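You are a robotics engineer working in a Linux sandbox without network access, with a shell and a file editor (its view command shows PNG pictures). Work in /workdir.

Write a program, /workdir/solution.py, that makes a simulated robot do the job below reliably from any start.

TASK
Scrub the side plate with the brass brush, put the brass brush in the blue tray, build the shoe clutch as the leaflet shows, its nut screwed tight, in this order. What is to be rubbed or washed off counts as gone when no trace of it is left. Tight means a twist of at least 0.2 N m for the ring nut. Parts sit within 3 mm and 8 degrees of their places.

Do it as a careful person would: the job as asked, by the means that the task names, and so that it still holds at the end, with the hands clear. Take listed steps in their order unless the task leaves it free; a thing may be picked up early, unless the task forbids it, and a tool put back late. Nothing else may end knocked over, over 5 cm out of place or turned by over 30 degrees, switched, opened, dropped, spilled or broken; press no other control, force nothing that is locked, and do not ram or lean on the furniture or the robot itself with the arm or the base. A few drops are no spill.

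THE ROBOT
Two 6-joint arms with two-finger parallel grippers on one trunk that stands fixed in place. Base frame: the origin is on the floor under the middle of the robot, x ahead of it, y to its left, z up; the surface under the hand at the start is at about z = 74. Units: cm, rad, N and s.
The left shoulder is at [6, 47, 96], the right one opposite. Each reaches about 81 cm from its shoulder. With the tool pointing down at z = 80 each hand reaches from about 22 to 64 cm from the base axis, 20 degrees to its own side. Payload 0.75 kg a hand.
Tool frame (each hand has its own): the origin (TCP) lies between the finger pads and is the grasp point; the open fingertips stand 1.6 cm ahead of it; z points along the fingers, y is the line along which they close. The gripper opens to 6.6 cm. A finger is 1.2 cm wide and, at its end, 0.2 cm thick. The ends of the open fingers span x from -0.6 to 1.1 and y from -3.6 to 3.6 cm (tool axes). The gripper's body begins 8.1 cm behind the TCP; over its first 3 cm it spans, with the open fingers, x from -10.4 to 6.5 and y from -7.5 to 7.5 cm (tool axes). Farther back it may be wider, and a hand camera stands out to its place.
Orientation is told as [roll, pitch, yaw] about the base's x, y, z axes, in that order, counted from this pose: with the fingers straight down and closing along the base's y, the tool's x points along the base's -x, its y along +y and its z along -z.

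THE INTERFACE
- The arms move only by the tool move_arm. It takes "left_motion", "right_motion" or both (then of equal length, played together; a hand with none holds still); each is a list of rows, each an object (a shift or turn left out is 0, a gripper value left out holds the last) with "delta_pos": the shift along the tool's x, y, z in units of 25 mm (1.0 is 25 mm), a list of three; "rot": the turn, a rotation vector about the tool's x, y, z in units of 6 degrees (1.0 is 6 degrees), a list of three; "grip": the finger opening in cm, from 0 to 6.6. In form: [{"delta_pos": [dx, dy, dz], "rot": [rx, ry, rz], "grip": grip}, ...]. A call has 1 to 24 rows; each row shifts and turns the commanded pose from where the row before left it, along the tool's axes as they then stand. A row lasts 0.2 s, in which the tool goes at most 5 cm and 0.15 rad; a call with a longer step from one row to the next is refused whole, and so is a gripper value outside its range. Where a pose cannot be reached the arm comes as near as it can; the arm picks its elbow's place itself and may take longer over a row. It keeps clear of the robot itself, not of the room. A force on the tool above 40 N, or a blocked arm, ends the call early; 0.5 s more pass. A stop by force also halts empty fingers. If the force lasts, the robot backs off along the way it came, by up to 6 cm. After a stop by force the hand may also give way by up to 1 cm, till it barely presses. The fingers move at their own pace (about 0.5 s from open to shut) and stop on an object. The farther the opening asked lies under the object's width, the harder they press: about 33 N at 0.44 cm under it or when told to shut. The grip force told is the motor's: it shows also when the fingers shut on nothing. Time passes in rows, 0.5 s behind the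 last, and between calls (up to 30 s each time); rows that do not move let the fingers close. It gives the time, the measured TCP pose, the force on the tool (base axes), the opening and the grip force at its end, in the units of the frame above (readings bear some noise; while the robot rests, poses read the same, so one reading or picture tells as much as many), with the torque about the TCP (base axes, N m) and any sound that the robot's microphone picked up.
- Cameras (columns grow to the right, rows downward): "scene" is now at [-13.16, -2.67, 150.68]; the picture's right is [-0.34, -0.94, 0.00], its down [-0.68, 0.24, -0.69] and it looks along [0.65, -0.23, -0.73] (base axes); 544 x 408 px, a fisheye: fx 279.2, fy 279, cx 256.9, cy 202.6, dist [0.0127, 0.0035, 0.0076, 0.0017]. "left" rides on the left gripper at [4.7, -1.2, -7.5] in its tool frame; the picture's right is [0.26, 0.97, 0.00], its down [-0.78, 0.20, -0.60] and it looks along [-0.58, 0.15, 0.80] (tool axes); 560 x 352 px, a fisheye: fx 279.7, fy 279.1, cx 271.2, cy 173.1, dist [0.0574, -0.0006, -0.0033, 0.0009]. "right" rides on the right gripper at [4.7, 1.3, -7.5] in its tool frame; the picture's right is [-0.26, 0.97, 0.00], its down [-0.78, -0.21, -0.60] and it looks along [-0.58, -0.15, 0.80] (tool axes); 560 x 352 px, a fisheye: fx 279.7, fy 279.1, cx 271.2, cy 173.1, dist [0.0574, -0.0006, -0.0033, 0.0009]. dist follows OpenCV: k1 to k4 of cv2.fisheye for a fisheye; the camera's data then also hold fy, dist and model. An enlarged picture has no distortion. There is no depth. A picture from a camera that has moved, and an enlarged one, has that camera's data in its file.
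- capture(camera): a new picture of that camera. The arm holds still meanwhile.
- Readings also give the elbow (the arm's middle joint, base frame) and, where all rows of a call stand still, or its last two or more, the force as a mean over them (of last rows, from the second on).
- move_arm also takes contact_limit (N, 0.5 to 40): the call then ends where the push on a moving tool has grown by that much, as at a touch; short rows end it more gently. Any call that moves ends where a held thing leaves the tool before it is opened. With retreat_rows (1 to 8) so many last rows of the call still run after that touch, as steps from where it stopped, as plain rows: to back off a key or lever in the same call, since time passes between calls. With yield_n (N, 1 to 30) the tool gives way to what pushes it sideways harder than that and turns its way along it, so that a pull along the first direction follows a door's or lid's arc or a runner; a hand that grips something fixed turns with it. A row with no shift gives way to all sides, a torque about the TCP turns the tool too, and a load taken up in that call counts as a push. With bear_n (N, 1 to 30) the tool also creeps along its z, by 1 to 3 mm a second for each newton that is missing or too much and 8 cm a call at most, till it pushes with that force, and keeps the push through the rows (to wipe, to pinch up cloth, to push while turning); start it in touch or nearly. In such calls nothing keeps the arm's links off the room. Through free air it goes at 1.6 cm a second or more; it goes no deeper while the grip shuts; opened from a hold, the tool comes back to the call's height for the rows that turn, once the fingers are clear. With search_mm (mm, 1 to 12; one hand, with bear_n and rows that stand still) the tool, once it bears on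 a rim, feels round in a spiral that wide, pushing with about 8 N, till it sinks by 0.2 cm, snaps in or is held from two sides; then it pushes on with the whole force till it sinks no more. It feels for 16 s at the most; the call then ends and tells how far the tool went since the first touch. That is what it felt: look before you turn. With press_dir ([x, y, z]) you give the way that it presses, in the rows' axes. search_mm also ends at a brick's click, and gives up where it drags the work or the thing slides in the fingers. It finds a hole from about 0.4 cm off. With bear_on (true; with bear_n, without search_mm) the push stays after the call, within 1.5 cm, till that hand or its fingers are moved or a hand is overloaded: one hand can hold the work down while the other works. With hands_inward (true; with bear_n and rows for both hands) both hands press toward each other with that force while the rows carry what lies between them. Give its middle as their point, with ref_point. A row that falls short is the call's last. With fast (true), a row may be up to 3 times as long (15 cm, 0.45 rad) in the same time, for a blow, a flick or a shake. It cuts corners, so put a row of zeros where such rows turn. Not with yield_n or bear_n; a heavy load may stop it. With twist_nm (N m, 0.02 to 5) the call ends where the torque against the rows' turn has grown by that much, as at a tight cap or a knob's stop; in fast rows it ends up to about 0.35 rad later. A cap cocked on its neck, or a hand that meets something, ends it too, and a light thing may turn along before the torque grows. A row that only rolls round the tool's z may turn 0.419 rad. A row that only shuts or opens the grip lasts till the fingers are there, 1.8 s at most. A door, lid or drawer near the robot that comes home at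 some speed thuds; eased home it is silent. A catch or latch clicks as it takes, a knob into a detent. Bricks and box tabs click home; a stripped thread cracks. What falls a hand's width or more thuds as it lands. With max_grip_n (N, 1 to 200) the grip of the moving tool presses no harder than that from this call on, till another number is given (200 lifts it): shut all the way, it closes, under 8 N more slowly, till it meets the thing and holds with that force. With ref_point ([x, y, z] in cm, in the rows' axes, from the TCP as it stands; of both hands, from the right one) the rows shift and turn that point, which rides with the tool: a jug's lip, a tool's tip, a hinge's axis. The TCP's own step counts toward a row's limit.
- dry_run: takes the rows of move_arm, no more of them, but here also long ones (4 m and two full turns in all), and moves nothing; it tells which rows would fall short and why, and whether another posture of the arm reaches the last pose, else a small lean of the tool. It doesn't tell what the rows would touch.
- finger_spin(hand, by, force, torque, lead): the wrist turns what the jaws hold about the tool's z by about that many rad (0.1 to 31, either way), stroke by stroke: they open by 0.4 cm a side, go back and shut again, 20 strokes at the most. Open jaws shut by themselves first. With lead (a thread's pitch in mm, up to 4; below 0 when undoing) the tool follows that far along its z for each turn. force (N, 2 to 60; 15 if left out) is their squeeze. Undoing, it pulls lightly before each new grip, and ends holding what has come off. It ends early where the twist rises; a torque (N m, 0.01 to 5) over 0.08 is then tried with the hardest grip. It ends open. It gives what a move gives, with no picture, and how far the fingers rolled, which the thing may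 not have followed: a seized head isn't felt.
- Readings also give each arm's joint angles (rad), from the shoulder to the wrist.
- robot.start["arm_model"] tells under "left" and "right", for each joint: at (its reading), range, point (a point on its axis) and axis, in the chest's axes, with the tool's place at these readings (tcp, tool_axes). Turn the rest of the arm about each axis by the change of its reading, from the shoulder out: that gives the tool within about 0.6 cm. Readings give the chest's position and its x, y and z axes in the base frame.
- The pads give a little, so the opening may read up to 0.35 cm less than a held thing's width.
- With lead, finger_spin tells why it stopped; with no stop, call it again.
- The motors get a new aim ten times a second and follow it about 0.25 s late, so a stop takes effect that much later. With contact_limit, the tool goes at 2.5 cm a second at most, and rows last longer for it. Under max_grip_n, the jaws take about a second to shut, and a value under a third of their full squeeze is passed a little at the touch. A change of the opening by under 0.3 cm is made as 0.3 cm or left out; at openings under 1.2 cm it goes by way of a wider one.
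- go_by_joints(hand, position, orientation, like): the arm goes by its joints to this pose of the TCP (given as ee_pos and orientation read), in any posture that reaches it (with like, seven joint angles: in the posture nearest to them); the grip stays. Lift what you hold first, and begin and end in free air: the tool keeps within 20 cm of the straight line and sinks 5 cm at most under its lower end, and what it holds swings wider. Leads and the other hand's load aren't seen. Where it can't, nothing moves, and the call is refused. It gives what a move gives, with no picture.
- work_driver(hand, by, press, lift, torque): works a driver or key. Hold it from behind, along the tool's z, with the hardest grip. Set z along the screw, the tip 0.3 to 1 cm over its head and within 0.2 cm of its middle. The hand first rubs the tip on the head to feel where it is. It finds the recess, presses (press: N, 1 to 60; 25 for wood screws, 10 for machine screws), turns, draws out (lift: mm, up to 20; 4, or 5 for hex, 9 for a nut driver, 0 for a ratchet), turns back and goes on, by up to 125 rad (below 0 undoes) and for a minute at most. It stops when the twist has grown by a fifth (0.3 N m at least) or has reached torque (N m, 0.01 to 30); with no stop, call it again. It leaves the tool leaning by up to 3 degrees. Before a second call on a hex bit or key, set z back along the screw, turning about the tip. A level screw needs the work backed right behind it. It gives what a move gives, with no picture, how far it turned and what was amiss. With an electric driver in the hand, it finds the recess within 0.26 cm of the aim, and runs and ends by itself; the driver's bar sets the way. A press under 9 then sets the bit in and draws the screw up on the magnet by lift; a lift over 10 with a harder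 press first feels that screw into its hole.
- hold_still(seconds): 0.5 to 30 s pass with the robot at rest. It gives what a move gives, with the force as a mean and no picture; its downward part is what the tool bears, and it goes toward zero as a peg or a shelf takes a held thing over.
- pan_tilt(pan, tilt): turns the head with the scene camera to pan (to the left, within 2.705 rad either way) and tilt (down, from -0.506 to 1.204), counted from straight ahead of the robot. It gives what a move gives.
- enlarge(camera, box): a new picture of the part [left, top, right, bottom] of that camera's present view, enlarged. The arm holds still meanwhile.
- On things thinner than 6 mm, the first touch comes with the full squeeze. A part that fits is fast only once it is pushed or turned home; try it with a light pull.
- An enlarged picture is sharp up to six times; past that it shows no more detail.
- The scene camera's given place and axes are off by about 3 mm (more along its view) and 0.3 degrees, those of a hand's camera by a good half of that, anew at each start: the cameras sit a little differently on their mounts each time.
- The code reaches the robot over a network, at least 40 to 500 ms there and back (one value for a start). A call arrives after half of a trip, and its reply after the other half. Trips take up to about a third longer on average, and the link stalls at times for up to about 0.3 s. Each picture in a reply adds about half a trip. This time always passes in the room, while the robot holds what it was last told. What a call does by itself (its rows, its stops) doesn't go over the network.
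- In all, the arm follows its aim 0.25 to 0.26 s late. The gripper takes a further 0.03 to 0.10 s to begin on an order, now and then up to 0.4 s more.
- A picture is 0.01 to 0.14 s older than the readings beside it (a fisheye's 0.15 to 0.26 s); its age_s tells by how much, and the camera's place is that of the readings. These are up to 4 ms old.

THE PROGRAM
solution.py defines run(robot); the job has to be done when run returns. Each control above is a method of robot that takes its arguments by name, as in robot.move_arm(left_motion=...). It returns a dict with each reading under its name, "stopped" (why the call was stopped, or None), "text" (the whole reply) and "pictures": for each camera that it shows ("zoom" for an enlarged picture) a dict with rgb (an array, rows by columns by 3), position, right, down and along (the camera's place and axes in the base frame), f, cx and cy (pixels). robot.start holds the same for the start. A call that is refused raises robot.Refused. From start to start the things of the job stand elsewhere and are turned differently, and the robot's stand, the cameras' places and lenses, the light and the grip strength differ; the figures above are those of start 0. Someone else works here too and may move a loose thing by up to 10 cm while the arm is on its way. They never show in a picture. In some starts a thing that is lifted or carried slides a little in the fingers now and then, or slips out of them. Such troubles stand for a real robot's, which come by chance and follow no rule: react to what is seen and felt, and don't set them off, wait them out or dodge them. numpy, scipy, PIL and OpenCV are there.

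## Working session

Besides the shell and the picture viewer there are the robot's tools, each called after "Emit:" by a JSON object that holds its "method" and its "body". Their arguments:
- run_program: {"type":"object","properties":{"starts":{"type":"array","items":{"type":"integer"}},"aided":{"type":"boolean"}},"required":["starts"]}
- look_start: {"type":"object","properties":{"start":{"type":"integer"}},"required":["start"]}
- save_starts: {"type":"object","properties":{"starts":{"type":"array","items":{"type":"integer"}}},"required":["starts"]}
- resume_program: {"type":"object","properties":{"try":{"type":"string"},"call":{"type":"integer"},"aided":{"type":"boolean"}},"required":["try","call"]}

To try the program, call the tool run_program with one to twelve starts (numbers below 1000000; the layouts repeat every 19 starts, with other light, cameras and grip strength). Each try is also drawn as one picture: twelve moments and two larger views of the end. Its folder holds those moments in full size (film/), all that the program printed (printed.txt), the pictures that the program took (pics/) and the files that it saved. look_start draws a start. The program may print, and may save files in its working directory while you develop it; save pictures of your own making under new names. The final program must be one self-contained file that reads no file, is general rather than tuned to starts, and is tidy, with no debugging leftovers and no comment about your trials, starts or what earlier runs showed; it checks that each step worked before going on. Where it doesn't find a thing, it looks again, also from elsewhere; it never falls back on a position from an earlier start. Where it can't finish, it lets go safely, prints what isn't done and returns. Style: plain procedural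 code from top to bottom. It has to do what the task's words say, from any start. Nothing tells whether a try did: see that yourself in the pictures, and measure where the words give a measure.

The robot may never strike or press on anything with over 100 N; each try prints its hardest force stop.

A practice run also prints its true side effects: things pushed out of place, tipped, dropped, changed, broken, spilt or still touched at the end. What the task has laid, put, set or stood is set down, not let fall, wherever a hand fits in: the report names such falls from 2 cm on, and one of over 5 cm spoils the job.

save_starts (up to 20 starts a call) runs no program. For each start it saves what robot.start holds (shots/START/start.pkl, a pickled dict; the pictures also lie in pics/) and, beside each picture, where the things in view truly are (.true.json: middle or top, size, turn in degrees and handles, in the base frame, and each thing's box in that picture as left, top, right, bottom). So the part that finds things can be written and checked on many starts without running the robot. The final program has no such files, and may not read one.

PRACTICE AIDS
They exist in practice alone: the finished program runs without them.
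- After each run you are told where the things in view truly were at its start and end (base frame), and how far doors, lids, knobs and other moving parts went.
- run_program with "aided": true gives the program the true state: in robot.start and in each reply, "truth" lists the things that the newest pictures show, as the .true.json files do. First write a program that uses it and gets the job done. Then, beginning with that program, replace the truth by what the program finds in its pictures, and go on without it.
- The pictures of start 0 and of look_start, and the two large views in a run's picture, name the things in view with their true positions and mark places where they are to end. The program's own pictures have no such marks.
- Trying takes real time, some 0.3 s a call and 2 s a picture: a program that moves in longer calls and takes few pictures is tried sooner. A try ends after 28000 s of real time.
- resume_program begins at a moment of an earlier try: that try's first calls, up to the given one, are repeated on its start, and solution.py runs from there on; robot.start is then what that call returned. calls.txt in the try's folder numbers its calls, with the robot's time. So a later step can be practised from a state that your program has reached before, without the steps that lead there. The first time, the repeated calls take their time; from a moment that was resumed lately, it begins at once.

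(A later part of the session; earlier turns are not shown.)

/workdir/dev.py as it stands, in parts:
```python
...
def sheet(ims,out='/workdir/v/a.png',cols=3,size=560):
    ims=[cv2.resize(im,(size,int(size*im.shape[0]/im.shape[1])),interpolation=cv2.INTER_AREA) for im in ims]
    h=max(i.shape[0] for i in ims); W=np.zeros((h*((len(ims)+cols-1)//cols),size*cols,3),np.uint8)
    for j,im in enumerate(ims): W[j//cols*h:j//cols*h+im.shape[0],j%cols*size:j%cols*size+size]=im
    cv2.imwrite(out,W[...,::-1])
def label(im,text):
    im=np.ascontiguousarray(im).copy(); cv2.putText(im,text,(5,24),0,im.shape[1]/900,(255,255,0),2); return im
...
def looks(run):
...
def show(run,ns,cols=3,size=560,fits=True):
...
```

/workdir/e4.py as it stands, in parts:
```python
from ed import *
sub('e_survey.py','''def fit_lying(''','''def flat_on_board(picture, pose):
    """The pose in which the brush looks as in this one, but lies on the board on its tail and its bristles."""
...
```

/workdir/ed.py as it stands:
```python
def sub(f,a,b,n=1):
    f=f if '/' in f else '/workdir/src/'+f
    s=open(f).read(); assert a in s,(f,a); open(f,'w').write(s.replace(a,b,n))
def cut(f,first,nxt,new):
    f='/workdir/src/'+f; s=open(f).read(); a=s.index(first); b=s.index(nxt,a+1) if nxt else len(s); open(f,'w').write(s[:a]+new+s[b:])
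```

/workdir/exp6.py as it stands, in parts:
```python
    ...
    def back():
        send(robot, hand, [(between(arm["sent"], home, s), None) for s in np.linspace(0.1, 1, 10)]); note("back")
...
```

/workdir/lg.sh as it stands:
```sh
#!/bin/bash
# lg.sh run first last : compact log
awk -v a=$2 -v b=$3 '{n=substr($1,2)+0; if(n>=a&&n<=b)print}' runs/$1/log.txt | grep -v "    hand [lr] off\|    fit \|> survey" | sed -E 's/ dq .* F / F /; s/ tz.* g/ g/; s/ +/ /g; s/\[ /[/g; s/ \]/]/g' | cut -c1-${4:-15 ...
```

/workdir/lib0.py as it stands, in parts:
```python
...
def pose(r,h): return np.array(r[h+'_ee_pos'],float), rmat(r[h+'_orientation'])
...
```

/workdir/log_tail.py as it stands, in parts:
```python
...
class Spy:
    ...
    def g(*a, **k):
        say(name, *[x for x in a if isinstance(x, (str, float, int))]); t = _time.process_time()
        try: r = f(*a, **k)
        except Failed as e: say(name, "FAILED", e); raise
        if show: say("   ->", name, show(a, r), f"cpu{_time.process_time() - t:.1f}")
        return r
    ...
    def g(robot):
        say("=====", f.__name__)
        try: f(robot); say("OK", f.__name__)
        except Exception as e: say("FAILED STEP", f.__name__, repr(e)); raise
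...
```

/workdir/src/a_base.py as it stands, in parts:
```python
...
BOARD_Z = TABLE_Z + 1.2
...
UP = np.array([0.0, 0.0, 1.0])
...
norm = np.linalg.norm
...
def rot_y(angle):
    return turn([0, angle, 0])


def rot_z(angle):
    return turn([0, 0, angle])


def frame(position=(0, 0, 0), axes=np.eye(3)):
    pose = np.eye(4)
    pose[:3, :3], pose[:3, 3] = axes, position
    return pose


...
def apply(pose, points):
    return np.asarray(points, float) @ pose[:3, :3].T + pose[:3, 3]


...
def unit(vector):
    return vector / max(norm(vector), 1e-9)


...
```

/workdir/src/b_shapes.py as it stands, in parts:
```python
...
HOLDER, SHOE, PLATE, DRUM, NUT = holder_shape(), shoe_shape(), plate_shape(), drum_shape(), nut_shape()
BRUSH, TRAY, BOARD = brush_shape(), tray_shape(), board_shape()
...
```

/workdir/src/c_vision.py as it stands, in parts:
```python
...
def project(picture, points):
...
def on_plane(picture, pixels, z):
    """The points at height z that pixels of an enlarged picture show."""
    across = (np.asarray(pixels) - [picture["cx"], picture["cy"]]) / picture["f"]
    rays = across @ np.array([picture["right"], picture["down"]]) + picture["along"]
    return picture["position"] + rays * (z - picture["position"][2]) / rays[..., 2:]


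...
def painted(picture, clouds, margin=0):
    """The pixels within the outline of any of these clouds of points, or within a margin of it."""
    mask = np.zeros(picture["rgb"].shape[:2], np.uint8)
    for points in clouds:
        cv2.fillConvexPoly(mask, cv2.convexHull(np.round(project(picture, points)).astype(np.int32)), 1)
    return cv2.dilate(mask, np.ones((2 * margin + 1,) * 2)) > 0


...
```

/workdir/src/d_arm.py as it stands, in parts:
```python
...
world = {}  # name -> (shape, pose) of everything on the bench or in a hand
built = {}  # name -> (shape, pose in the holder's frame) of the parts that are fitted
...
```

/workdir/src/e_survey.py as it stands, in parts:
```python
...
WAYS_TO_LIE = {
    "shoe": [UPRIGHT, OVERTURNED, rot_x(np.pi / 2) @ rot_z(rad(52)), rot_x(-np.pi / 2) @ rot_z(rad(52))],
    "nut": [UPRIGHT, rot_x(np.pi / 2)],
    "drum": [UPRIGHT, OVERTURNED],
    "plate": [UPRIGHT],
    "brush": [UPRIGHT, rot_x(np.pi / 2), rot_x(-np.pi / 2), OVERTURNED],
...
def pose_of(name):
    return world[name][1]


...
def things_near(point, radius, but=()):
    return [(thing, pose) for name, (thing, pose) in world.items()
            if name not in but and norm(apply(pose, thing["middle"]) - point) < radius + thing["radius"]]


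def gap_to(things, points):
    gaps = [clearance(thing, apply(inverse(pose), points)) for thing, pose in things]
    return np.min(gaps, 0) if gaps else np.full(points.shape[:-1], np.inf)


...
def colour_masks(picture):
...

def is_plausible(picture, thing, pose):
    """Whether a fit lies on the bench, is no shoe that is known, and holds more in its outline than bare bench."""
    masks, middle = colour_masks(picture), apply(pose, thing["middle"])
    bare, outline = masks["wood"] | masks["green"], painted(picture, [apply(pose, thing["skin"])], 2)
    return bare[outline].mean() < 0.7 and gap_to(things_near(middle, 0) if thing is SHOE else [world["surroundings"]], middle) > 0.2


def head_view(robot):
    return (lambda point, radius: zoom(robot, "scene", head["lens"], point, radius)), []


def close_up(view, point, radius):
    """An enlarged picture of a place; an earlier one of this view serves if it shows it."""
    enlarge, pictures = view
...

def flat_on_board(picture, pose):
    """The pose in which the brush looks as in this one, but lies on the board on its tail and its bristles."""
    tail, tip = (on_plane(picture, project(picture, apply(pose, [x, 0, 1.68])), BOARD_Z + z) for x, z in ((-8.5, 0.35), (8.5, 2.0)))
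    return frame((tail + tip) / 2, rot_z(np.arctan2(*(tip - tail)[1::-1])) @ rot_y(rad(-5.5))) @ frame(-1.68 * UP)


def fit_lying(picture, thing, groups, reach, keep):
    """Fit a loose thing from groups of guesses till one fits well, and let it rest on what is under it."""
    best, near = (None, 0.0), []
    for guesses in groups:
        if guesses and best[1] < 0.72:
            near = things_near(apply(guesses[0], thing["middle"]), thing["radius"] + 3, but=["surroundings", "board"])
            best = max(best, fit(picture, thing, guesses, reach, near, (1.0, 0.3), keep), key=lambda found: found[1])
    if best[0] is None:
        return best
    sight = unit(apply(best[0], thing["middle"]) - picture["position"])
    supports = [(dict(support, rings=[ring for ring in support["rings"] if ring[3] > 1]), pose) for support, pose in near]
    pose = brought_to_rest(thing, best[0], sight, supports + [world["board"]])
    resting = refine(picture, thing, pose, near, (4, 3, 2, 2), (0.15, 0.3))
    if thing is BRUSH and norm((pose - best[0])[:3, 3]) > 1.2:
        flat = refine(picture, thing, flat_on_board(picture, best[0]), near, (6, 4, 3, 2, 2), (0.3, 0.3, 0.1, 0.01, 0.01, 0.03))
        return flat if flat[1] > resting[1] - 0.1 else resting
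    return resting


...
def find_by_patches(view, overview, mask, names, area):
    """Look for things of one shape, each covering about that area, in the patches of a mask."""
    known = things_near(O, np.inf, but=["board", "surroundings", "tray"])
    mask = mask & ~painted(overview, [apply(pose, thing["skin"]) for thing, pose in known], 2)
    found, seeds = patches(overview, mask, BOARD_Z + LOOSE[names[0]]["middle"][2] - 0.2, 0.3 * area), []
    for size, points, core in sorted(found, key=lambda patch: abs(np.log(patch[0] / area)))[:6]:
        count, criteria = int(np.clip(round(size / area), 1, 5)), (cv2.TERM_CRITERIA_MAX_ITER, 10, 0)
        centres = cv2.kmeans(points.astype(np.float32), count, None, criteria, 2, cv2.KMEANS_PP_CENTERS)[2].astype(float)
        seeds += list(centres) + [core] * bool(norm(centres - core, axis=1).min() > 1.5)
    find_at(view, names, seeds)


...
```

View /workdir/v/a.png

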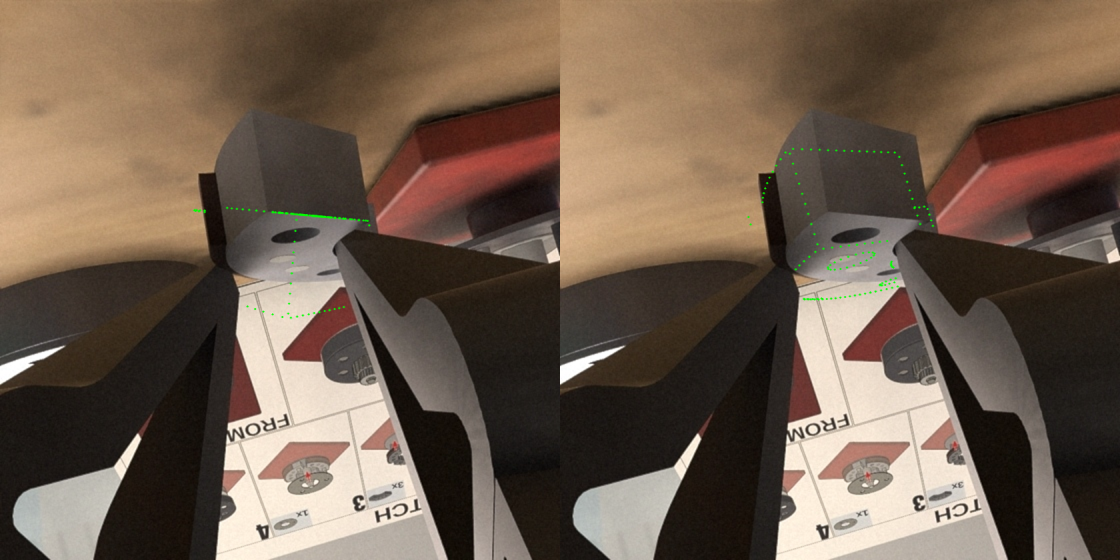

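```bash
cd /workdir; python3 - <<'E'
from ed import *
cut('e_survey.py','def is_plausible','def head_view','''def is_plausible(picture, thing, pose):
    """Whether a fit lies on the bench, is no shoe that is known, and holds more in its outline than bare bench."""
    masks, middle = colour_masks(picture), apply(pose, thing["middle"])
    bare, outline = masks["wood"] | masks["green"], painted(picture, [apply(pose, thing["skin"])], 2)
    if thing is SHOE:
        known = [*world.values(), *((part, pose_of("holder") @ seat) for part, seat in built.values())]
        sights = [apply(place, SHOE["middle"]) - picture["position"] for part, place in known if part is SHOE]
        if any(norm(np.cross(sight, unit(middle - picture["position"]))) < 1.2 for sight in sights):
            return False
    return bare[outline].mean() < 0.7 and gap_to(things_near(middle, 0) if thing is SHOE else [world["surroundings"]], middle) > 0.2


''')
sub('e_survey.py','''    known = things_near(O, np.inf, but=["board", "surroundings", "tray"])
    mask = mask & ~painted(overview, [apply(pose, thing["skin"]) for thing, pose in known], 2)
''','''    known = [apply(pose, thing["skin"]) for thing, pose in things_near(O, np.inf, but=["board", "surroundings", "tray", "holder"])]
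    on_base = world["holder"][0]["skin"][:, 2] > 1.35
    mask = mask & ~painted(overview, known + [apply(pose_of("holder"), world["holder"][0]["skin"][on_base])], 2)
''')
E
(timeout 550 python3 t_resurvey.py 016_start61 016_start57 016_start60 016_start63 016_start64 016_start65 > /tmp/r1.txt 2>&1 &  timeout 550 python3 t_resurvey.py 016_start66 016_start67 016_start69 016_start70 016_start72 016_start74 > /tmp/r2.txt 2>&1; wait); cat /tmp/r1.txt /tmp/r2.txt | cut -c1-220
```

```text
start66 6 [] missing [] ['brush d[-1.6  0.4  0.9] t9']
start66 50 [] missing [] ['brush d[-1.4 -0.3  1.2] t-1']
start66 398 ['shoe 2'] missing [] ['plate d[-1.9  0.2  1.2] t1']
start66 402 ['shoe 2'] missing [] ['plate d[-1.7  0.2  1. ] t0']
start66 414 ['shoe 2'] missing [] ['plate d[-1.8  0.2  1.1] t1']
start69 5 [] missing [] ['brush d[-1.1  0.7  2.2] t-3']
start69 19 [] missing [] ['brush d[-1.2  0.7  2.3] t-3']
start70 88 [] missing [] ['brush d[-1.3 -0.1  1.2] t-1']
start72 170 [] missing [] ['brush d[ 2.6  0.3 -0.4] t-0']
start72 194 [] missing [] ['brush d[ 2.3  0.3 -0.3] t-2']
start72 276 ['shoe 3'] missing [] ['brush d[1.5 0.1 0.1] t1']
```

```bash
cd /workdir; cat /tmp/r1.txt; grep "> survey" runs/016_start66/log.txt | sed -n '1,2p;10,11p' | cut -c1-520;  grep "> survey" runs/016_start69/log.txt | sed -n '1,2p' | cut -c1-320; for s in 57 60 61 63 64 65 66 67 69 70 72 74; do echo "== $s: $(grep -c Trouble runs/016_start$s/printed.txt)"; grep "Trouble\|Not sure" runs/016_start$s/printed.txt | uniq -c | cut -c1-130; done
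```

```text
[12 7]    -> survey {'board': ([47.1, -6.8, 75.2], 0), 'holder': ([52.6, -6.9, 79.2], 0), 'tray': ([53.8, 16.0, 76.1], 0), 'plate': ([37.3, 7.7, 76.7], 0), 'brush': ([62.1, -8.5, 76.6], 5), 'drum': ([49.1, -22.0, 78.0], 0), 'shoe 1': ([35.4, -20.8, 76.0], 1), 'shoe 2': ([32.8, -29.9, 76.0], 1), 'shoe 3': ([36.7, -7.7, 76.0], 1), 'nut': ([48.3, 3.5, 75.8], 2)} cpu3.1
[57 60]    -> survey {'board': ([47.1, -6.8, 75.2], 0), 'holder': ([52.6, -6.9, 79.2], 0), 'tray': ([53.8, 16.0, 76.1], 0), 'brush': ([37.7, 23.8, 75.5], 8), 'shoe 1': ([35.4, -20.8, 76.0], 1), 'shoe 2': ([32.8, -29.9, 76.0], 1), 'shoe 3': ([36.7, -7.7, 76.0], 1), 'plate': ([37.3, 7.7, 76.7], 1), 'drum': ([49.1, -22.0, 78.0], 0), 'nut': ([48.3, 3.5, 75.8], 2)} cpu1.5
[401 529]    -> survey {'board': ([47.1, -6.8, 75.2], 0), 'holder': ([52.7, -6.8, 79.2], 0), 'tray': ([53.9, 16.0, 76.1], 0), 'brush': ([54.2, 15.8, 77.1], 7), 'plate': ([52.7, -6.8, 80.6], 7), 'drum': ([49.1, -22.0, 78.0], 0), 'nut': ([48.3, 3.6, 75.8], 2)} cpu1.9
[405 529]    -> survey {'board': ([47.1, -6.8, 75.2], 0), 'holder': ([52.7, -6.7, 79.2], 0), 'tray': ([53.9, 16.0, 76.1], 0), 'brush': ([54.2, 15.8, 77.1], 6), 'plate': ([52.7, -6.7, 80.6], 7), 'drum': ([49.1, -22.0, 77.9], 0), 'nut': ([48.4, 3.6, 75.8], 3)} cpu2.0
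[12 7]    -> survey {'board': ([47.9, 2.8, 75.2], 0), 'holder': ([53.4, 2.7, 79.2], 0), 'tray': ([53.0, 24.8, 76.1], 0), 'plate': ([37.9, 17.2, 76.7], 0), 'brush': ([38.1, -1.9, 78.3], 87), 'drum': ([58.9, -14.3, 78.1], 0), 'shoe 1': ([48.0, -10.9, 76.0], 1), 'shoe 2': ([32.9, -17.9, 76.0], 1), 'shoe 3': ([46.9, -24.7,
[26 33]    -> survey {'board': ([47.9, 2.8, 75.2], 0), 'holder': ([53.4, 2.7, 79.2], 0), 'tray': ([53.0, 24.8, 76.1], 0), 'brush': ([38.1, -1.9, 78.3], 87), 'shoe 1': ([47.9, -10.9, 76.0], 1), 'shoe 2': ([32.9, -17.9, 76.0], 1), 'shoe 3': ([46.9, -24.7, 75.4], 25), 'plate': ([37.8, 17.1, 76.7], 0), 'drum': ([58.9, -14.
== 57: 1
      1 Trouble: the plate does not go on
== 60: 1
      1 Trouble: the plate has slipped out of the left hand
== 61: 16
      1 Trouble: the shoe 2 is not clear to see in the right hand
      1 Trouble: the shoe 2 has slipped out of the right hand
     14 Trouble: no hand can take the shoe 2 where it is to go
== 63: 3
      1 Trouble: the shoe 3 does not go on its second pin
      1 Trouble: the right arm did not get through: stopped in row 3 (right hand): the force on the tool passed its limit at 40 N 
      1 Trouble: the plate lies 0.3 cm beside and 0.1 cm above its seat
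== 64: 1
      1 Trouble: the shoe 2 does not go on its second pin
      1 Not sure: the side plate may still show a trace of rust.
      1 Not sure: the nut is down on the drum, but the twist was not felt to grow enough.
== 65: 6
      1 Trouble: the plate is not where it was seen
      1 Trouble: the shoe 2 is not where it was seen
      2 Trouble: the plate has slipped out of the left hand
      1 Trouble: the fingers shut to 3.7 cm on the plate
      1 Trouble: the drum lies so in the hand that its place is out of reach
      1 Not sure: the side plate may still show a trace of rust.
      1 Not sure: the nut is down on the drum, but the twist was not felt to grow enough.
== 66: 16
      1 Trouble: the brush is not clear to see in the left hand
      1 Trouble: the fingers do not get around the shoe 3
      1 Trouble: the right arm did not get through: out of reach
      1 Trouble: the fingers do not get around the shoe 3
      1 Trouble: the plate lies 0.4 cm beside and 1.0 cm above its seat
     11 Trouble: no hand can take the plate where it is to go
== 67: 0
== 69: 1
      1 Trouble: the brush is not where it was seen
== 70: 3
      1 Trouble: the plate is not where it was seen
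      1 Trouble: the plate does not lie as it did
      1 Trouble: the plate has slipped out of the left hand
== 72: 3
      1 Trouble: the shoe 3 lies 0.0 cm beside and 1.3 cm above its seat
      1 Trouble: the left arm did not get through: stopped in row 3 (left hand): the force on the tool passed its limit at 40 N (t
      1 Trouble: the plate has slipped out of the left hand
== 74: 2
      1 Trouble: the shoe 2 is not where it was seen
      1 Trouble: the plate has slipped out of the left hand
      1 Not sure: the nut is down on the drum, but the twist was not felt to grow enough.
```

```bash
cd /workdir; awk '{n=substr($1,2)+0; if(n>=12&&n<=34)print}' runs/016_start69/log.txt | grep -v "> survey" | sed -E 's/ dq .* F / F /; s/ tz.* g/ g/; s/ +/ /g; s/ band.*//' | cut -c1-170 | head -50; python3 -c "
from dev import *
L=looks('016_start69'); print([(n,L[n]['camera'][0]) for n in L if n<34]); 
r=L[14] if 14 in L else L[15]; print([t for t in r['truth'] if 'brush' in t['name']])
print([(n,[(a,round(q,2)) for a,p,q in L[n]['fits']]) for n in L if n<13])
"
```

```text
[12 7] ===== scrub_plate
[13 7] plan_move brush 3.0
[13 7] -> plan_move none cpu0.2
[13 7] plan_hand_over brush 3.0
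[13 7] -> plan_hand_over merit 0.67 left at [39.37 -4.5 85.41] goal False cpu2.2
[13 7] hand_over brush left
[13 7] take left brush
[14 24] move l 16 to [42.16 4.97 81.6 ] by [ 14.17 -39.04 -16.73] err [-0.27 -0.05 -1.09] F [-12. 9. 2.] w3.20 e1.06 s2 g0.0 
[15 24] fit brush q0.11 d [-1.87 0.65 -0.39] r [-0.5 0.4 0.2] 3
[15 24] fit brush q0.14 d [-2.45 0.67 0.89] r [ 3.7 -4.7 -7.1] 15
[15 24] take FAILED the brush is not where it was seen
[15 24] hand_over FAILED the brush is not where it was seen
[15 24] FAILED STEP scrub_plate Failed('the brush is not where it was seen')
[15 24] free_hand left
[15 24] let_go left 0.8
[17 28] move l 3 to [42.81 6.39 84. ] by [0.81 1.64 3.49] err [-0.17 0.11 -0.16] F [ 13. -11. -6.] w4.00 e1.08 s1 g0.0 
[17 28] free_hand right
[18 33] move l 16 to [28. 44. 98.] by [-14.64 37.5 14.16] err [-0.36 -0.15 0.08] F [ 8. -1. 2.] w4.00 e2.07 s-30 g0.1 
[18 33] survey
[26 33] ===== scrub_plate
[26 33] plan_move brush 3.0
[26 33] -> plan_move none cpu0.2
[26 33] plan_hand_over brush 3.0
[26 33] -> plan_hand_over merit 0.67 left at [33.8 6.24 83.49] goal False cpu2.2
[26 33] hand_over brush left
[26 33] take left brush
[27 45] move l 13 to [42.34 5.34 81.41] by [ 14.7 -38.51 -16.67] err [-0.25 0.13 -0.97] F [-11. 10. 3.] w3.20 e1.07 s1 g0.0 
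[28 45] fit brush q0.26 d [0.72 0.33 0.03] r [-0.7 0.4 -0.1] 3
[28 45] fit brush q0.49 d [ 1.6 -0.79 0.44] r [3. 1.3 6.7] 15
[28 45] hand l off [ 0. 0. -0.44] twist [0. 0. 0.]
[29 48] move l 3 to [42.1 4.05 79.71] by [ 0.01 -1.42 -0.28] err [-0.04 -0.05 -0.11] F [ 13. -13. -5.] w3.20 e1.08 s2 g0.0 
[30 48] fit brush q0.39 d [-0.13 -0.11 0.02] r [0. 0. 0.] 1
[30 48] fit brush q0.41 d [-0.03 0.01 0.18] r [-0. -0. -0.] 3
[30 48] hand l off [ 0. 0. -0.62] twist [0. 0. 0.]
[31 51] move l 2 to [41.7 3.05 77.79] by [-0.36 -0.95 -1.64] err [ 0.03 -0.05 0.11] F [-9. 8. 5.] w3.20 e1.06 s2 g0.0 
[32 51] fit brush q0.40 d [-0.05 -0.03 0.24] r [0. 0. 0.] 1
[32 51] fit brush q0.42 d [-0.04 0.01 -0.06] r [ 0. -0. 0.] 3
[32 51] hand l off [ 0. 0. -0.56] twist [0. 0. 0.]
[33 53] move l 1 to [41.66 3.05 77.79] by [-0.07 0.05 -0.17] err [-0.15 -0. -0. ] F [-2. 1. 2.] w3.20 e1.06 s2 g0.1 
[34 53] fit brush q0.38 d [-0.09 -0.1 -0.05] r [-0. 0. 0.] 1
[34 53] fit brush q0.40 d [0.07 0.13 0.03] r [0. 0. 0.] 3
[34 53] hand l off [ 0. 0. -0.38] twist [0. 0. 0.]
[(5, 's'), (6, 's'), (7, 's'), (8, 's'), (9, 's'), (10, 's'), (11, 's'), (12, 's'), (13, 's'), (15, 'l'), (19, 's'), (20, 's'), (21, 's'), (22, 's'), (23, 's'), (24, 's'), (25, 's'), (26, 's'), (28, 'l'), (30, 'l'), (32, 'l')]
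[{'name': 'brass brush', 'centre': [39.0, -2.5, 76.0], 'size': [17.0, 1.6, 3.2], 'yaw': -106.0, 'tilt': 90, 'foot_top_z': [75.2, 76.8]}]
[(5, [('board', 0.82)]), (6, [('holder', 0.76)]), (7, [('tray', np.float64(0.84))]), (8, [('plate', 0.62), ('nut', 0.92)]), (9, [('brush', np.float64(0.68)), ('shoe', 0.91)]), (10, [('drum', 0.86)]), (11, [('shoe', 0.89)]), (12, [('shoe', 0.35), ('shoe', 0.89)])]
```

```bash
cd /workdir; ./lg.sh 016_start69 34 60 170 | head -30; python3 -c "
from dev import *
L=looks('016_start69'); 
for n in (9,28): print([(a,round(q,2),apply(p,BRUSH['middle']),p[2,:3]) for a,p,q in L[n]['fits'] if a=='brush'])
print(L[13]['state']['world']['brush'])
show('016_start69',[5,9,15,28,34,37],cols=3,size=520)
"
```

```text
[35 55] move l 1 to [41.65 3.06 77.79] by [0.14 0.01 -0.17] err [0.04 0.02 -0.01] F [2. -2. 2.] w3.20 e1.06 s2 g0.1 
[38 59] move l 6 to [41.69 3.08 80.41] by [0. 0. 2.5] err [0.01 0.15 -0.02] F [1. -2. -8.] w1.69 e1.05 s2 g27.5 
[39 59] -> take w 1.69 of 1.7 in hand d [-0.03 -0.03 0.23] r [-0.1 -24.5 0.3] cpu1.9
[40 63] move l 9 to [40.72 7.28 84.83] by [-0.98 4.05 4.44] err [0.08 -0.16 -0.02] F [-13. 8. 2.] w1.69 e1.00 s1 g26.9 
[43 71] move r 25 to [38.65 -0.04 86.73] by [10.83 43.78 -11.48] err [-0.18 -0.03 -1.02] F [-11. -9. 4.] w3.10 e1.20 s1 g0.1 
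[45 74] move r 2 to [37.84 1.89 85.78] by [-1.87 1.14 -0.28] err [-0.04 0.07 0.04] F [12. 10. -8.] w3.10 e1.31 s2 g0.1 
[47 76] move r 2 to [37.06 3.73 84.87] by [-0.16 2.17 -0.77] err [0.01 -0. 0.03] F [-9. -10. 4.] w3.10 e1.24 s3 g0.0 
[49 79] move r 1 to [37.06 3.73 84.87] by [0.31 0.06 -0.13] err [0.05 -0.17 0.06] F [-11. -8. 4.] w3.10 e1.23 s3 g0.1 
[51 81] move r 1 to [37.06 3.73 84.87] by [-0.21 0.32 -0.22] err [0.11 -0.15 -0.16] F [-8. -8. 4.] w3.10 e1.22 s3 g0.0 
[53 83] let_go left
[55 86] move l 3 to [42.52 8.96 87.75] by [1.73 1.91 2.87] err [-0.05 0.03 0.02] F [0. -0. -8.] w3.10 e0.94 s1 g0.1 
[56 90] move l 11 to [28. 44. 98.] by [-14.47 35.01 10.23] err [-0.19 -0.08 0.31] F [8. -2. 3.] w3.10 e2.06 s-30 g0.1 
[57 90] set_aside right
[57 90] put_down right
[59 101] move r 39 to [36.33 -3.94 80.92] by [-0.34 -7.54 -3.42] err [-0.15 -0.33 -0.15] F [2. 2. 4.] w1.51 e1.13 s-0 g26.7 
[('brush', np.float64(0.68), array([39.35, -1.86, 76.56]), array([ 0.32, -0.95,  0.04]))]
[('brush', np.float64(0.26), array([38.38, -2.2 , 77.37]), array([ 0.35, -0.94,  0.05])), ('brush', np.float64(0.49), array([39.68, -2.73, 78.75]), array([ 0.29, -0.96, -0.03]))]
('brush', array([[-0.48, -0.12,  0.87, 36.46],
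       [-0.81, -0.32, -0.49, -0.96],
       [ 0.34, -0.94,  0.05, 78.15],
       [ 0.  ,  0.  ,  0.  ,  1.  ]]))Traceback (most recent call last):
  File "<string>", line 6, in <module>
    show('016_start69',[5,9,15,28,34,37],cols=3,size=520)
    ~~~~^^^^^^^^^^^^^^^^^^^^^^^^^^^^^^^^^^^^^^^^^^^^^^^^^
  File "/workdir/dev.py", line 31, in show
    r=L[n]; best={}
      ~^^^
KeyError: 37
```

View /workdir/v/a.png

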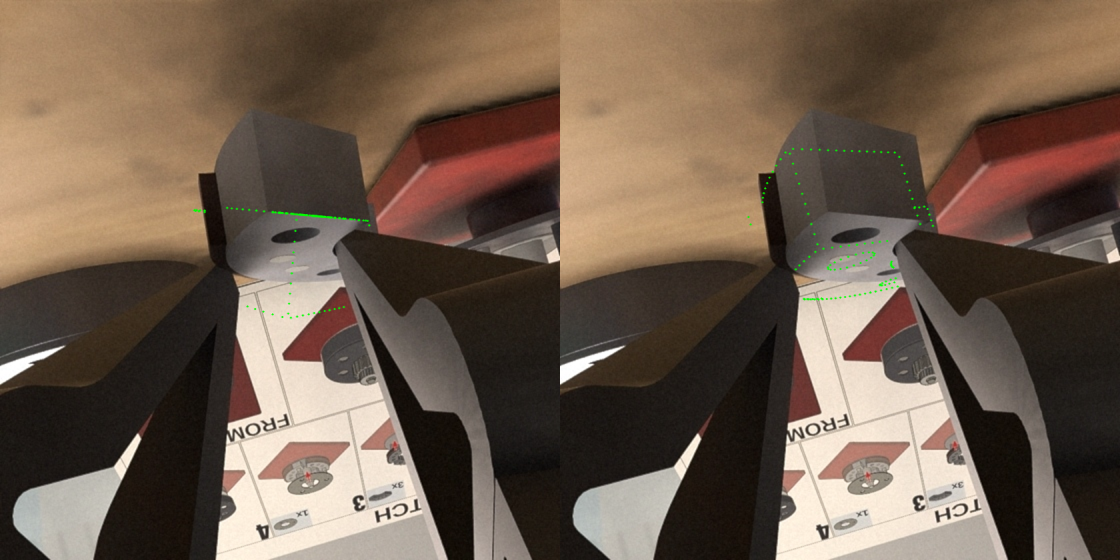

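```bash
cd /workdir; python3 - <<'E'
from ed import *
cut('e_survey.py','def flat_on_board','def fit_lying','''def flat_on_board(picture, pose):
    """The pose in which the brush looks as in this one, but lies on the board: on its tail and bristles, a side or its back."""
    way, heights = max(zip(WAYS_TO_LIE["brush"], ((0.35, 2.0), (0.8, 0.7), (0.8, 0.7), (1.35, 1.35))), key=lambda lie: lie[0][2] @ pose[2, :3])
    tail, tip = (on_plane(picture, project(picture, apply(pose, [x, 0, 1.68])), BOARD_Z + z) for x, z in zip((-8.5, 8.5), heights))
    axes = rot_z(np.arctan2(*(tip - tail)[1::-1])) @ rot_y(-np.arcsin(unit(tip - tail)[2])) @ way
    return frame((tail + tip) / 2, axes) @ frame(-1.68 * UP)


''')
E
(timeout 550 python3 t_resurvey.py 016_start69 016_start70 > /tmp/r1.txt 2>&1 &  timeout 550 python3 t_resurvey.py 016_start72 016_start66 > /tmp/r2.txt 2>&1; wait); cat /tmp/r1.txt /tmp/r2.txt | cut -c1-220; ls runs | grep "01[345]" | tr '\n' ' '
```

```text
start69 19 [] missing [] ['brush d[-1.2  0.7  2.3] t-3']
start70 88 [] missing [] ['brush d[-1.4 -0.1  1.2] t-0']
start72 170 [] missing [] ['brush d[ 2.6  0.3 -0.4] t-0']
start72 194 [] missing [] ['brush d[ 2.3  0.3 -0.3] t-2']
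start72 276 ['shoe 3'] missing [] ['brush d[1.5 0.1 0.1] t1']
start66 6 [] missing [] ['brush d[-1.6  0.4  0.9] t9']
start66 50 [] missing [] ['brush d[-1.4 -0.3  1.2] t-1']
start66 398 ['shoe 2'] missing [] ['plate d[-1.9  0.2  1.2] t1']
start66 402 ['shoe 2'] missing [] ['plate d[-1.7  0.2  1. ] t0']
start66 414 ['shoe 2'] missing [] ['plate d[-1.8  0.2  1.1] t1']
013_start34 014_start38 014_start39 014_start40 014_start41 014_start43 014_start44 014_start47 014_start49 014_start52 014_start53 014_start55 014_start56 015_start9 
```

```bash
cd /workdir; for s in 64 65 74; do echo == $s; grep "NUT\|> turn_nut_down" runs/016_start$s/log.txt | tail -22 | sed -E "s/\('drive.*//; s/ +/ /g" | cut -c1-120 | awk 'NR%2==0'; grep " g[0-9]" runs/016_start$s/log.txt | tail -8 | head -2 | sed -E 's/.* w/w/'; done; for s in 57 60 63 67 69 70 72; do echo == $s; grep "NUT\|> turn_nut_down" runs/016_start$s/log.txt | tail -2 | sed -E "s/\('drive.*//; s/ +/ /g" | cut -c1-120; done
```

```text
== 64
[558 836] NUT z8.57 [('ring nut', [53.4, -7.0, 84.4], -105.0, 0), 
[568 856] NUT z8.49 [('ring nut', [53.4, -7.0, 84.3], 60.0, 0), 
[578 876] NUT z8.40 [('ring nut', [53.4, -7.0, 84.2], -135.0, 0), 
[588 895] NUT z8.30 [('ring nut', [53.4, -7.0, 84.1], 30.0, 0), 
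[598 916] NUT z8.21 [('ring nut', [53.4, -7.0, 84.0], -164.0, 0), 
[605 925] NUT z8.20 [('ring nut', [53.4, -7.0, 84.0], 176.0, 0), 
[609 928] NUT z8.20 [('ring nut', [53.4, -7.0, 84.0], 176.0, 0), 
[619 940] NUT z8.20 [('ring nut', [53.4, -7.0, 84.0], 175.0, 0), 
[629 953] NUT z8.20 [('ring nut', [53.4, -7.0, 84.0], 174.0, 0), 
[639 966] NUT z8.20 [('ring nut', [53.4, -7.0, 84.0], 174.0, 0), 
[649 980] -> turn_nut_down 0.19999999999999998 cpu15.9
w4.58 e1.18 s4 tz-0.16 g0.0 
w2.69 e0.81 s7 tz0.40 g32.7 
== 65
[712 1118] NUT z8.42 [('ring nut', [53.5, 2.9, 84.2], -169.0, 0), 
[722 1138] NUT z8.33 [('ring nut', [53.5, 2.9, 84.1], -5.0, 0), 
[729 1150] NUT z8.28 [('ring nut', [53.5, 2.9, 84.1], -103.0, 0), 
[739 1169] NUT z8.20 [('ring nut', [53.5, 2.9, 84.0], 130.0, 0), 
[743 1172] NUT z8.20 [('ring nut', [53.5, 2.9, 84.0], 130.0, 0), 
[750 1180] NUT z8.20 [('ring nut', [53.5, 2.9, 84.0], 130.0, 0), 
[754 1182] NUT z8.20 [('ring nut', [53.5, 2.9, 84.0], 130.0, 0), 
[764 1194] NUT z8.20 [('ring nut', [53.5, 2.9, 84.0], 130.0, 0), 
[774 1206] NUT z8.20 [('ring nut', [53.5, 2.9, 84.0], 129.0, 0), 
[784 1219] NUT z8.20 [('ring nut', [53.5, 2.9, 84.0], 129.0, 0), 
[794 1232] -> turn_nut_down 0.185 cpu17.2
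w4.61 e1.07 s6 tz0.03 g0.2 
w2.70 e0.71 s9 tz0.28 g23.2 
== 74
[552 844] NUT z8.39 [('ring nut', [58.6, -1.9, 84.2], -165.0, 0), 
[562 862] NUT z8.31 [('ring nut', [58.6, -1.9, 84.1], 44.0, 0), 
[572 880] NUT z8.23 [('ring nut', [58.6, -1.8, 84.0], -114.0, 0), 
[579 889] NUT z8.20 [('ring nut', [58.6, -1.8, 84.0], -176.0, 0), 
[583 892] NUT z8.20 [('ring nut', [58.6, -1.8, 84.0], -176.0, 0), 
[593 904] NUT z8.20 [('ring nut', [58.6, -1.8, 84.0], -177.0, 0), 
[603 918] NUT z8.20 [('ring nut', [58.6, -1.9, 84.0], -178.0, 0), 
[607 921] NUT z8.20 [('ring nut', [58.6, -1.9, 84.0], -178.0, 0), 
[614 928] NUT z8.20 [('ring nut', [58.6, -1.9, 84.0], -178.0, 0), 
[618 931] NUT z8.20 [('ring nut', [58.6, -1.9, 84.0], -178.0, 0), 
[628 944] -> turn_nut_down 0.19 cpu19.6
w4.59 e0.92 s11 tz-0.14 g0.1 
w4.59 e0.94 s10 tz0.07 g0.0 
== 57
[629 1090] NUT z8.20 [('ring nut', [53.4, 3.0, 84.0], -56.0, 0), 
[634 1099] -> turn_nut_down 0.2 cpu16.0
== 60
[544 1029] NUT z8.20 [('ring nut', [53.5, 7.8, 84.0], 175.0, 0), 
[549 1038] -> turn_nut_down 0.27 cpu13.2
== 63
[664 1138] NUT z8.20 [('ring nut', [58.8, -6.8, 84.0], -168.0, 0), 
[669 1148] -> turn_nut_down 0.225 cpu14.8
== 67
[561 811] NUT z8.20 [('ring nut', [53.2, 3.3, 84.0], -55.0, 0), 
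[566 817] -> turn_nut_down 0.22000000000000003 cpu15.1
== 69
[582 1105] NUT z8.20 [('ring nut', [53.5, 3.0, 84.0], -35.0, 0), 
[587 1114] -> turn_nut_down 0.33 cpu13.3
== 70
[618 1083] NUT z8.20 [('ring nut', [53.4, 2.9, 84.0], 144.0, 0), 
[623 1091] -> turn_nut_down 0.26 cpu13.2
== 72
[723 1030] NUT z8.20 [('ring nut', [58.2, 13.1, 84.0], 32.0, 0), 
[728 1038] -> turn_nut_down 0.24 cpu15.0
```

```bash
cd /workdir; tail -5 runs/016_start65/printed.txt | cut -c1-300; tail -3 runs/016_start65/calls.txt | cut -c1-300; ls runs/016_start65/film; for s in 57 60 63 64 65 67 69 70 72 74; do echo -n "== $s "; grep "> best_stroke" runs/016_start$s/log.txt | tail -1 | sed 's/.*best_stroke//'; awk '/> best_stroke/{f=1} f&&/move/{print}' runs/016_start$s/log.txt | grep -E " g(1[5-9]|[2-9][0-9])" | sed -E 's/.* tz([-0-9.]+) g([0-9.]+).*/\1/' | tr '\n' ' '; awk '/> best_stroke/{f=1} f&&/move/{print}' runs/016_start$s/log.txt | grep -E " g(1[5-9]|[2-9][0-9])" | tail -1 | sed -E 's/.* (w[0-9.]+).* (g[0-9.]+).*/\1 \2/'; done
```

```text
Trouble: the fingers shut to 3.7 cm on the plate
Trouble: the drum lies so in the hand that its place is out of reach
Not sure: the side plate may still show a trace of rust.
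Not sure: the nut is down on the drum, but the twist was not felt to grow enough.
The job is done.
796 1235.1 s enlarge
797 1235.4 s enlarge
798 1236.0 s enlarge
00_0s.png
01_46s.png
02_82s.png
03_134s.png
04_190s.png
05_298s.png
06_414s.png
07_608s.png
08_712s.png
09_878s.png
10_1027s.png
11_1236s.png
== 57  left p40 [ -85.5 -117.5 -149.5 -181.5] cpu1.8
0.13 0.13 0.13 0.26 0.12 0.10 0.18 0.16 0.09 0.15 0.23 0.14 0.13 0.13 0.23 0.11 0.13 0.24 0.19 0.21 0.16 0.33 0.36 0.31 0.38 0.34 0.33 0.34 0.35 0.28 0.26 w2.70 g32.8
== 60  left p40 [ -82.5 -114.5 -146.5 -178.5] cpu1.6
0.26 0.23 0.25 0.18 0.11 0.22 0.22 0.21 0.27 0.22 0.22 0.19 0.22 0.22 0.23 0.26 0.16 0.24 0.29 0.21 0.22 0.24 0.59 0.59 0.48 0.49 w2.69 g26.7
== 63  right p45 [  -6.  -38.  -70. -102.] cpu1.8
0.20 0.16 0.21 0.16 0.13 0.17 0.14 0.17 0.18 0.19 0.16 0.17 0.14 0.13 0.19 0.15 0.15 0.16 0.15 0.10 0.18 0.16 0.36 0.43 0.39 0.39 0.46 w2.68 g26.3
== 64  right p40 [  -6.  -38.  -70. -102.] cpu1.9
0.20 0.21 0.24 0.23 0.18 0.23 0.23 0.18 0.19 0.18 0.22 0.22 0.20 0.25 0.21 0.21 0.18 0.19 0.20 0.23 0.20 0.24 0.43 0.46 0.40 0.45 0.41 0.42 0.40 0.42 0.41 w2.69 g32.6
== 65  left p40 [ -84. -116. -148. -180.] cpu1.6
0.11 0.17 0.12 0.11 0.19 0.14 0.14 0.15 0.16 0.03 0.09 0.07 0.14 0.13 0.07 0.10 0.06 0.09 0.11 0.15 0.10 0.12 0.29 0.40 0.34 0.31 0.31 0.32 0.31 0.28 0.30 0.34 w2.70 g22.4
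== 67  left p45 [ -87. -119. -151. -183.] cpu1.7
0.27 0.25 0.24 0.24 0.18 0.24 0.26 0.20 0.25 0.31 0.21 0.25 0.21 0.18 0.29 0.29 0.26 0.19 0.20 0.22 0.25 0.23 0.46 0.42 0.45 0.38 0.40 0.46 0.43 0.46 0.46 w2.68 g33.2
== 69  left p40 [ -84. -116. -148. -180.] cpu1.8
0.20 0.12 0.12 0.21 0.12 0.13 0.12 0.14 0.12 0.18 0.16 0.12 0.07 0.19 0.21 0.17 0.15 0.10 0.18 0.11 0.11 0.46 0.49 0.43 0.50 w2.70 g27.0
== 70  left p40 [ -82.5 -114.5 -146.5 -178.5] cpu1.8
0.12 0.11 0.11 0.17 0.18 0.12 0.12 0.12 0.12 0.18 0.19 0.10 0.09 0.19 0.13 0.15 0.15 0.20 0.13 0.18 0.11 0.11 0.42 0.38 0.42 0.35 w2.68 g29.9
== 72  left p40 [ -75. -107. -139. -171.] cpu1.7
0.11 0.12 0.12 0.14 0.12 0.12 0.12 0.12 0.07 0.13 0.10 0.15 0.15 0.17 0.12 0.18 0.12 0.24 0.26 0.24 0.12 0.05 0.13 0.44 0.38 0.36 0.35 w2.66 g32.2
== 74  right p45 [-15. -38. -61. -84.] cpu1.6
0.17 0.12 0.13 0.15 0.06 0.14 0.11 0.12 0.28 0.09 0.20 0.14 0.17 0.11 0.21 0.10 0.19 0.19 0.09 0.17 0.13 0.09 0.19 0.22 0.18 0.15 0.12 0.31 0.30 0.44 0.42 0.36 0.33 0.33 0.29 w2.70 g28.0
```

```bash
cd /workdir; cat > t_nut.py <<'E'
import re,glob,numpy as np,sys
for f in sorted(glob.glob('runs/01[3-9]_*/log.txt')+glob.glob('runs/02*/log.txt')):
    L=open(f).read().split('\n')
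    idx=[i for i,l in enumerate(L) if '===== screw_nut' in l]
    if len(idx)!=1: continue
    ys=[];tw=[];g=[];res=None
    for l in L[idx[0]:]:
        m=re.search(r"NUT z([\d.]+) \[\('ring nut', \[(.*?)\], ([-\d.]+), \d+\)(?:, \('drive.*?\], ([-\d.]+))?",l)
        if m: ys.append((float(m[1]),float(m[2].split(',')[2]),float(m[3]),float(m[4]) if m[4] else np.nan))
        m=re.search(r" tz([-\d.]+) g([\d.]+)",l)
        if m and float(m[2])>15: tw.append(float(m[1])); g.append(float(m[2]))
        m=re.search(r"> turn_nut_down ([-\d.]+)",l)
        if m: res=float(m[1])
    if not ys or res is None: continue
    y=np.array(ys); rel=y[:,2]-np.nan_to_num(y[:,3])
    tot=(rel[0]-rel+180)%360-180
    last=[int(round(t)) for t in tot[-14:]]
    print(f[5:-8],f"g{np.mean(g):.1f} growth {res:.2f} z0 {y[0,1]} holder yaw {y[0,3]}>{y[-1,3]}",[t for k,t in enumerate(last) if k==0 or t!=last[k-1]][-5:], len(tw))
E
python3 t_nut.py
```

```text
014_start38 g28.0 growth 0.32 z0 85.0 holder yaw -90.0>-90.0 [92, -169, -69, 10, 11] 25
014_start39 g33.0 growth 0.29 z0 85.0 holder yaw -90.0>-90.0 [79, 179, -82, 15, 36] 26
014_start40 g25.0 growth 0.19 z0 85.0 holder yaw -90.0>-90.0 [3, 7, 8, 9, 10] 31
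014_start43 g32.9 growth 0.30 z0 85.0 holder yaw -90.0>-90.0 [-127, -95, 6, 11, 12] 26
014_start49 g33.0 growth 0.30 z0 85.0 holder yaw -90.0>-90.0 [157, -106, -8, 10, 12] 26
014_start52 g32.0 growth 0.25 z0 85.0 holder yaw -89.0>-89.0 [134, -129, -32, 26, 27] 28
014_start53 g32.9 growth 0.27 z0 85.0 holder yaw -94.0>-94.0 [23, 24, 25] 31
014_start56 g26.1 growth 0.29 z0 85.0 holder yaw -90.0>-90.0 [141, -140, -62, 9, 11] 32
016_start57 g32.9 growth 0.20 z0 85.0 holder yaw -90.0>-90.0 [-73, 7, 8, 9, 10] 31
016_start60 g27.0 growth 0.27 z0 85.0 holder yaw -90.0>-90.0 [136, -128, -32, 9, 10] 26
016_start63 g25.9 growth 0.23 z0 85.0 holder yaw -89.0>-89.0 [33, 130, -133, -39, 10] 27
016_start64 g33.0 growth 0.20 z0 85.0 holder yaw -90.0>-90.0 [-108, -11, 9, 10, 11] 31
016_start65 g23.0 growth 0.18 z0 85.0 holder yaw -90.0>-90.0 [9, 10] 32
016_start67 g32.9 growth 0.22 z0 85.0 holder yaw -90.0>-90.0 [-117, -21, 9, 10, 11] 31
016_start69 g26.9 growth 0.33 z0 85.0 holder yaw -90.0>-90.0 [78, 177, -85, 9, 10] 25
016_start70 g30.1 growth 0.26 z0 85.0 holder yaw -90.0>-90.0 [161, -100, -1, 25, 26] 26
016_start72 g33.0 growth 0.24 z0 85.0 holder yaw -88.0>-88.0 [165, -103, -10, 8, 9] 27
016_start74 g27.9 growth 0.19 z0 85.0 holder yaw -90.0>-90.0 [9, 10, 11] 35
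```

```bash
cd /workdir; for s in 57 60 61 63 64 65 66 67 69 70 72 74; do echo -n "$s: "; grep "> rusty_sectors" runs/016_start$s/log.txt | sed -E 's/\[([0-9]+) [0-9]+\].*\[(.*)\].*/\1:\2/; s/ //g' | tr '\n' ' '; echo; done; cat > t_r1.py <<'E'
from dev import *
ims=[]
for run,ns in eval(sys.argv[1]):
    L=looks(run)
    for n in ns:
        r=L[n]; p=r['pic']; c=project(p,r['state']['world']['plate'][1][:3,3]).astype(int); h=int(5.6*p['f']/norm(r['state']['world']['plate'][1][:3,3]-p['position']))
        im=p['rgb'][max(c[1]-h,0):c[1]+h,max(c[0]-h,0):c[0]+h]; ims.append(label(cv2.resize(im,(500,500),interpolation=cv2.INTER_CUBIC),f"{run[-2:]} {n}"))
sheet(ims,cols=4,size=400)
E
```

```text
57: 84:000000 124:000000 
60: 63:000000 104:000000 
61: 85:000000 129:000000 
63: 96:000000 137:000000 
64: 81:100000 123:100000 133:100000 143:100000 153:100000 163:100000 
65: 63:011000 141:101011 175:101011 204:111011 240:101011 275:100000 
66: 123:000000 164:000000 
67: 83:000000 124:000000 134:000000 
69: 132:111000 174:000000 198:000000 
70: 62:000000 
72: 79:000000 119:000000 129:000000 
74: 80:110000 121:000000 137:000000 
```

```bash
cd /workdir; python3 t_r1.py "[('016_start64',[81,123,163]),('016_start65',[63,141,175,204,240,275]),('016_start69',[132,174]),('016_start74',[80])]"
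```

```text
(no output)
```

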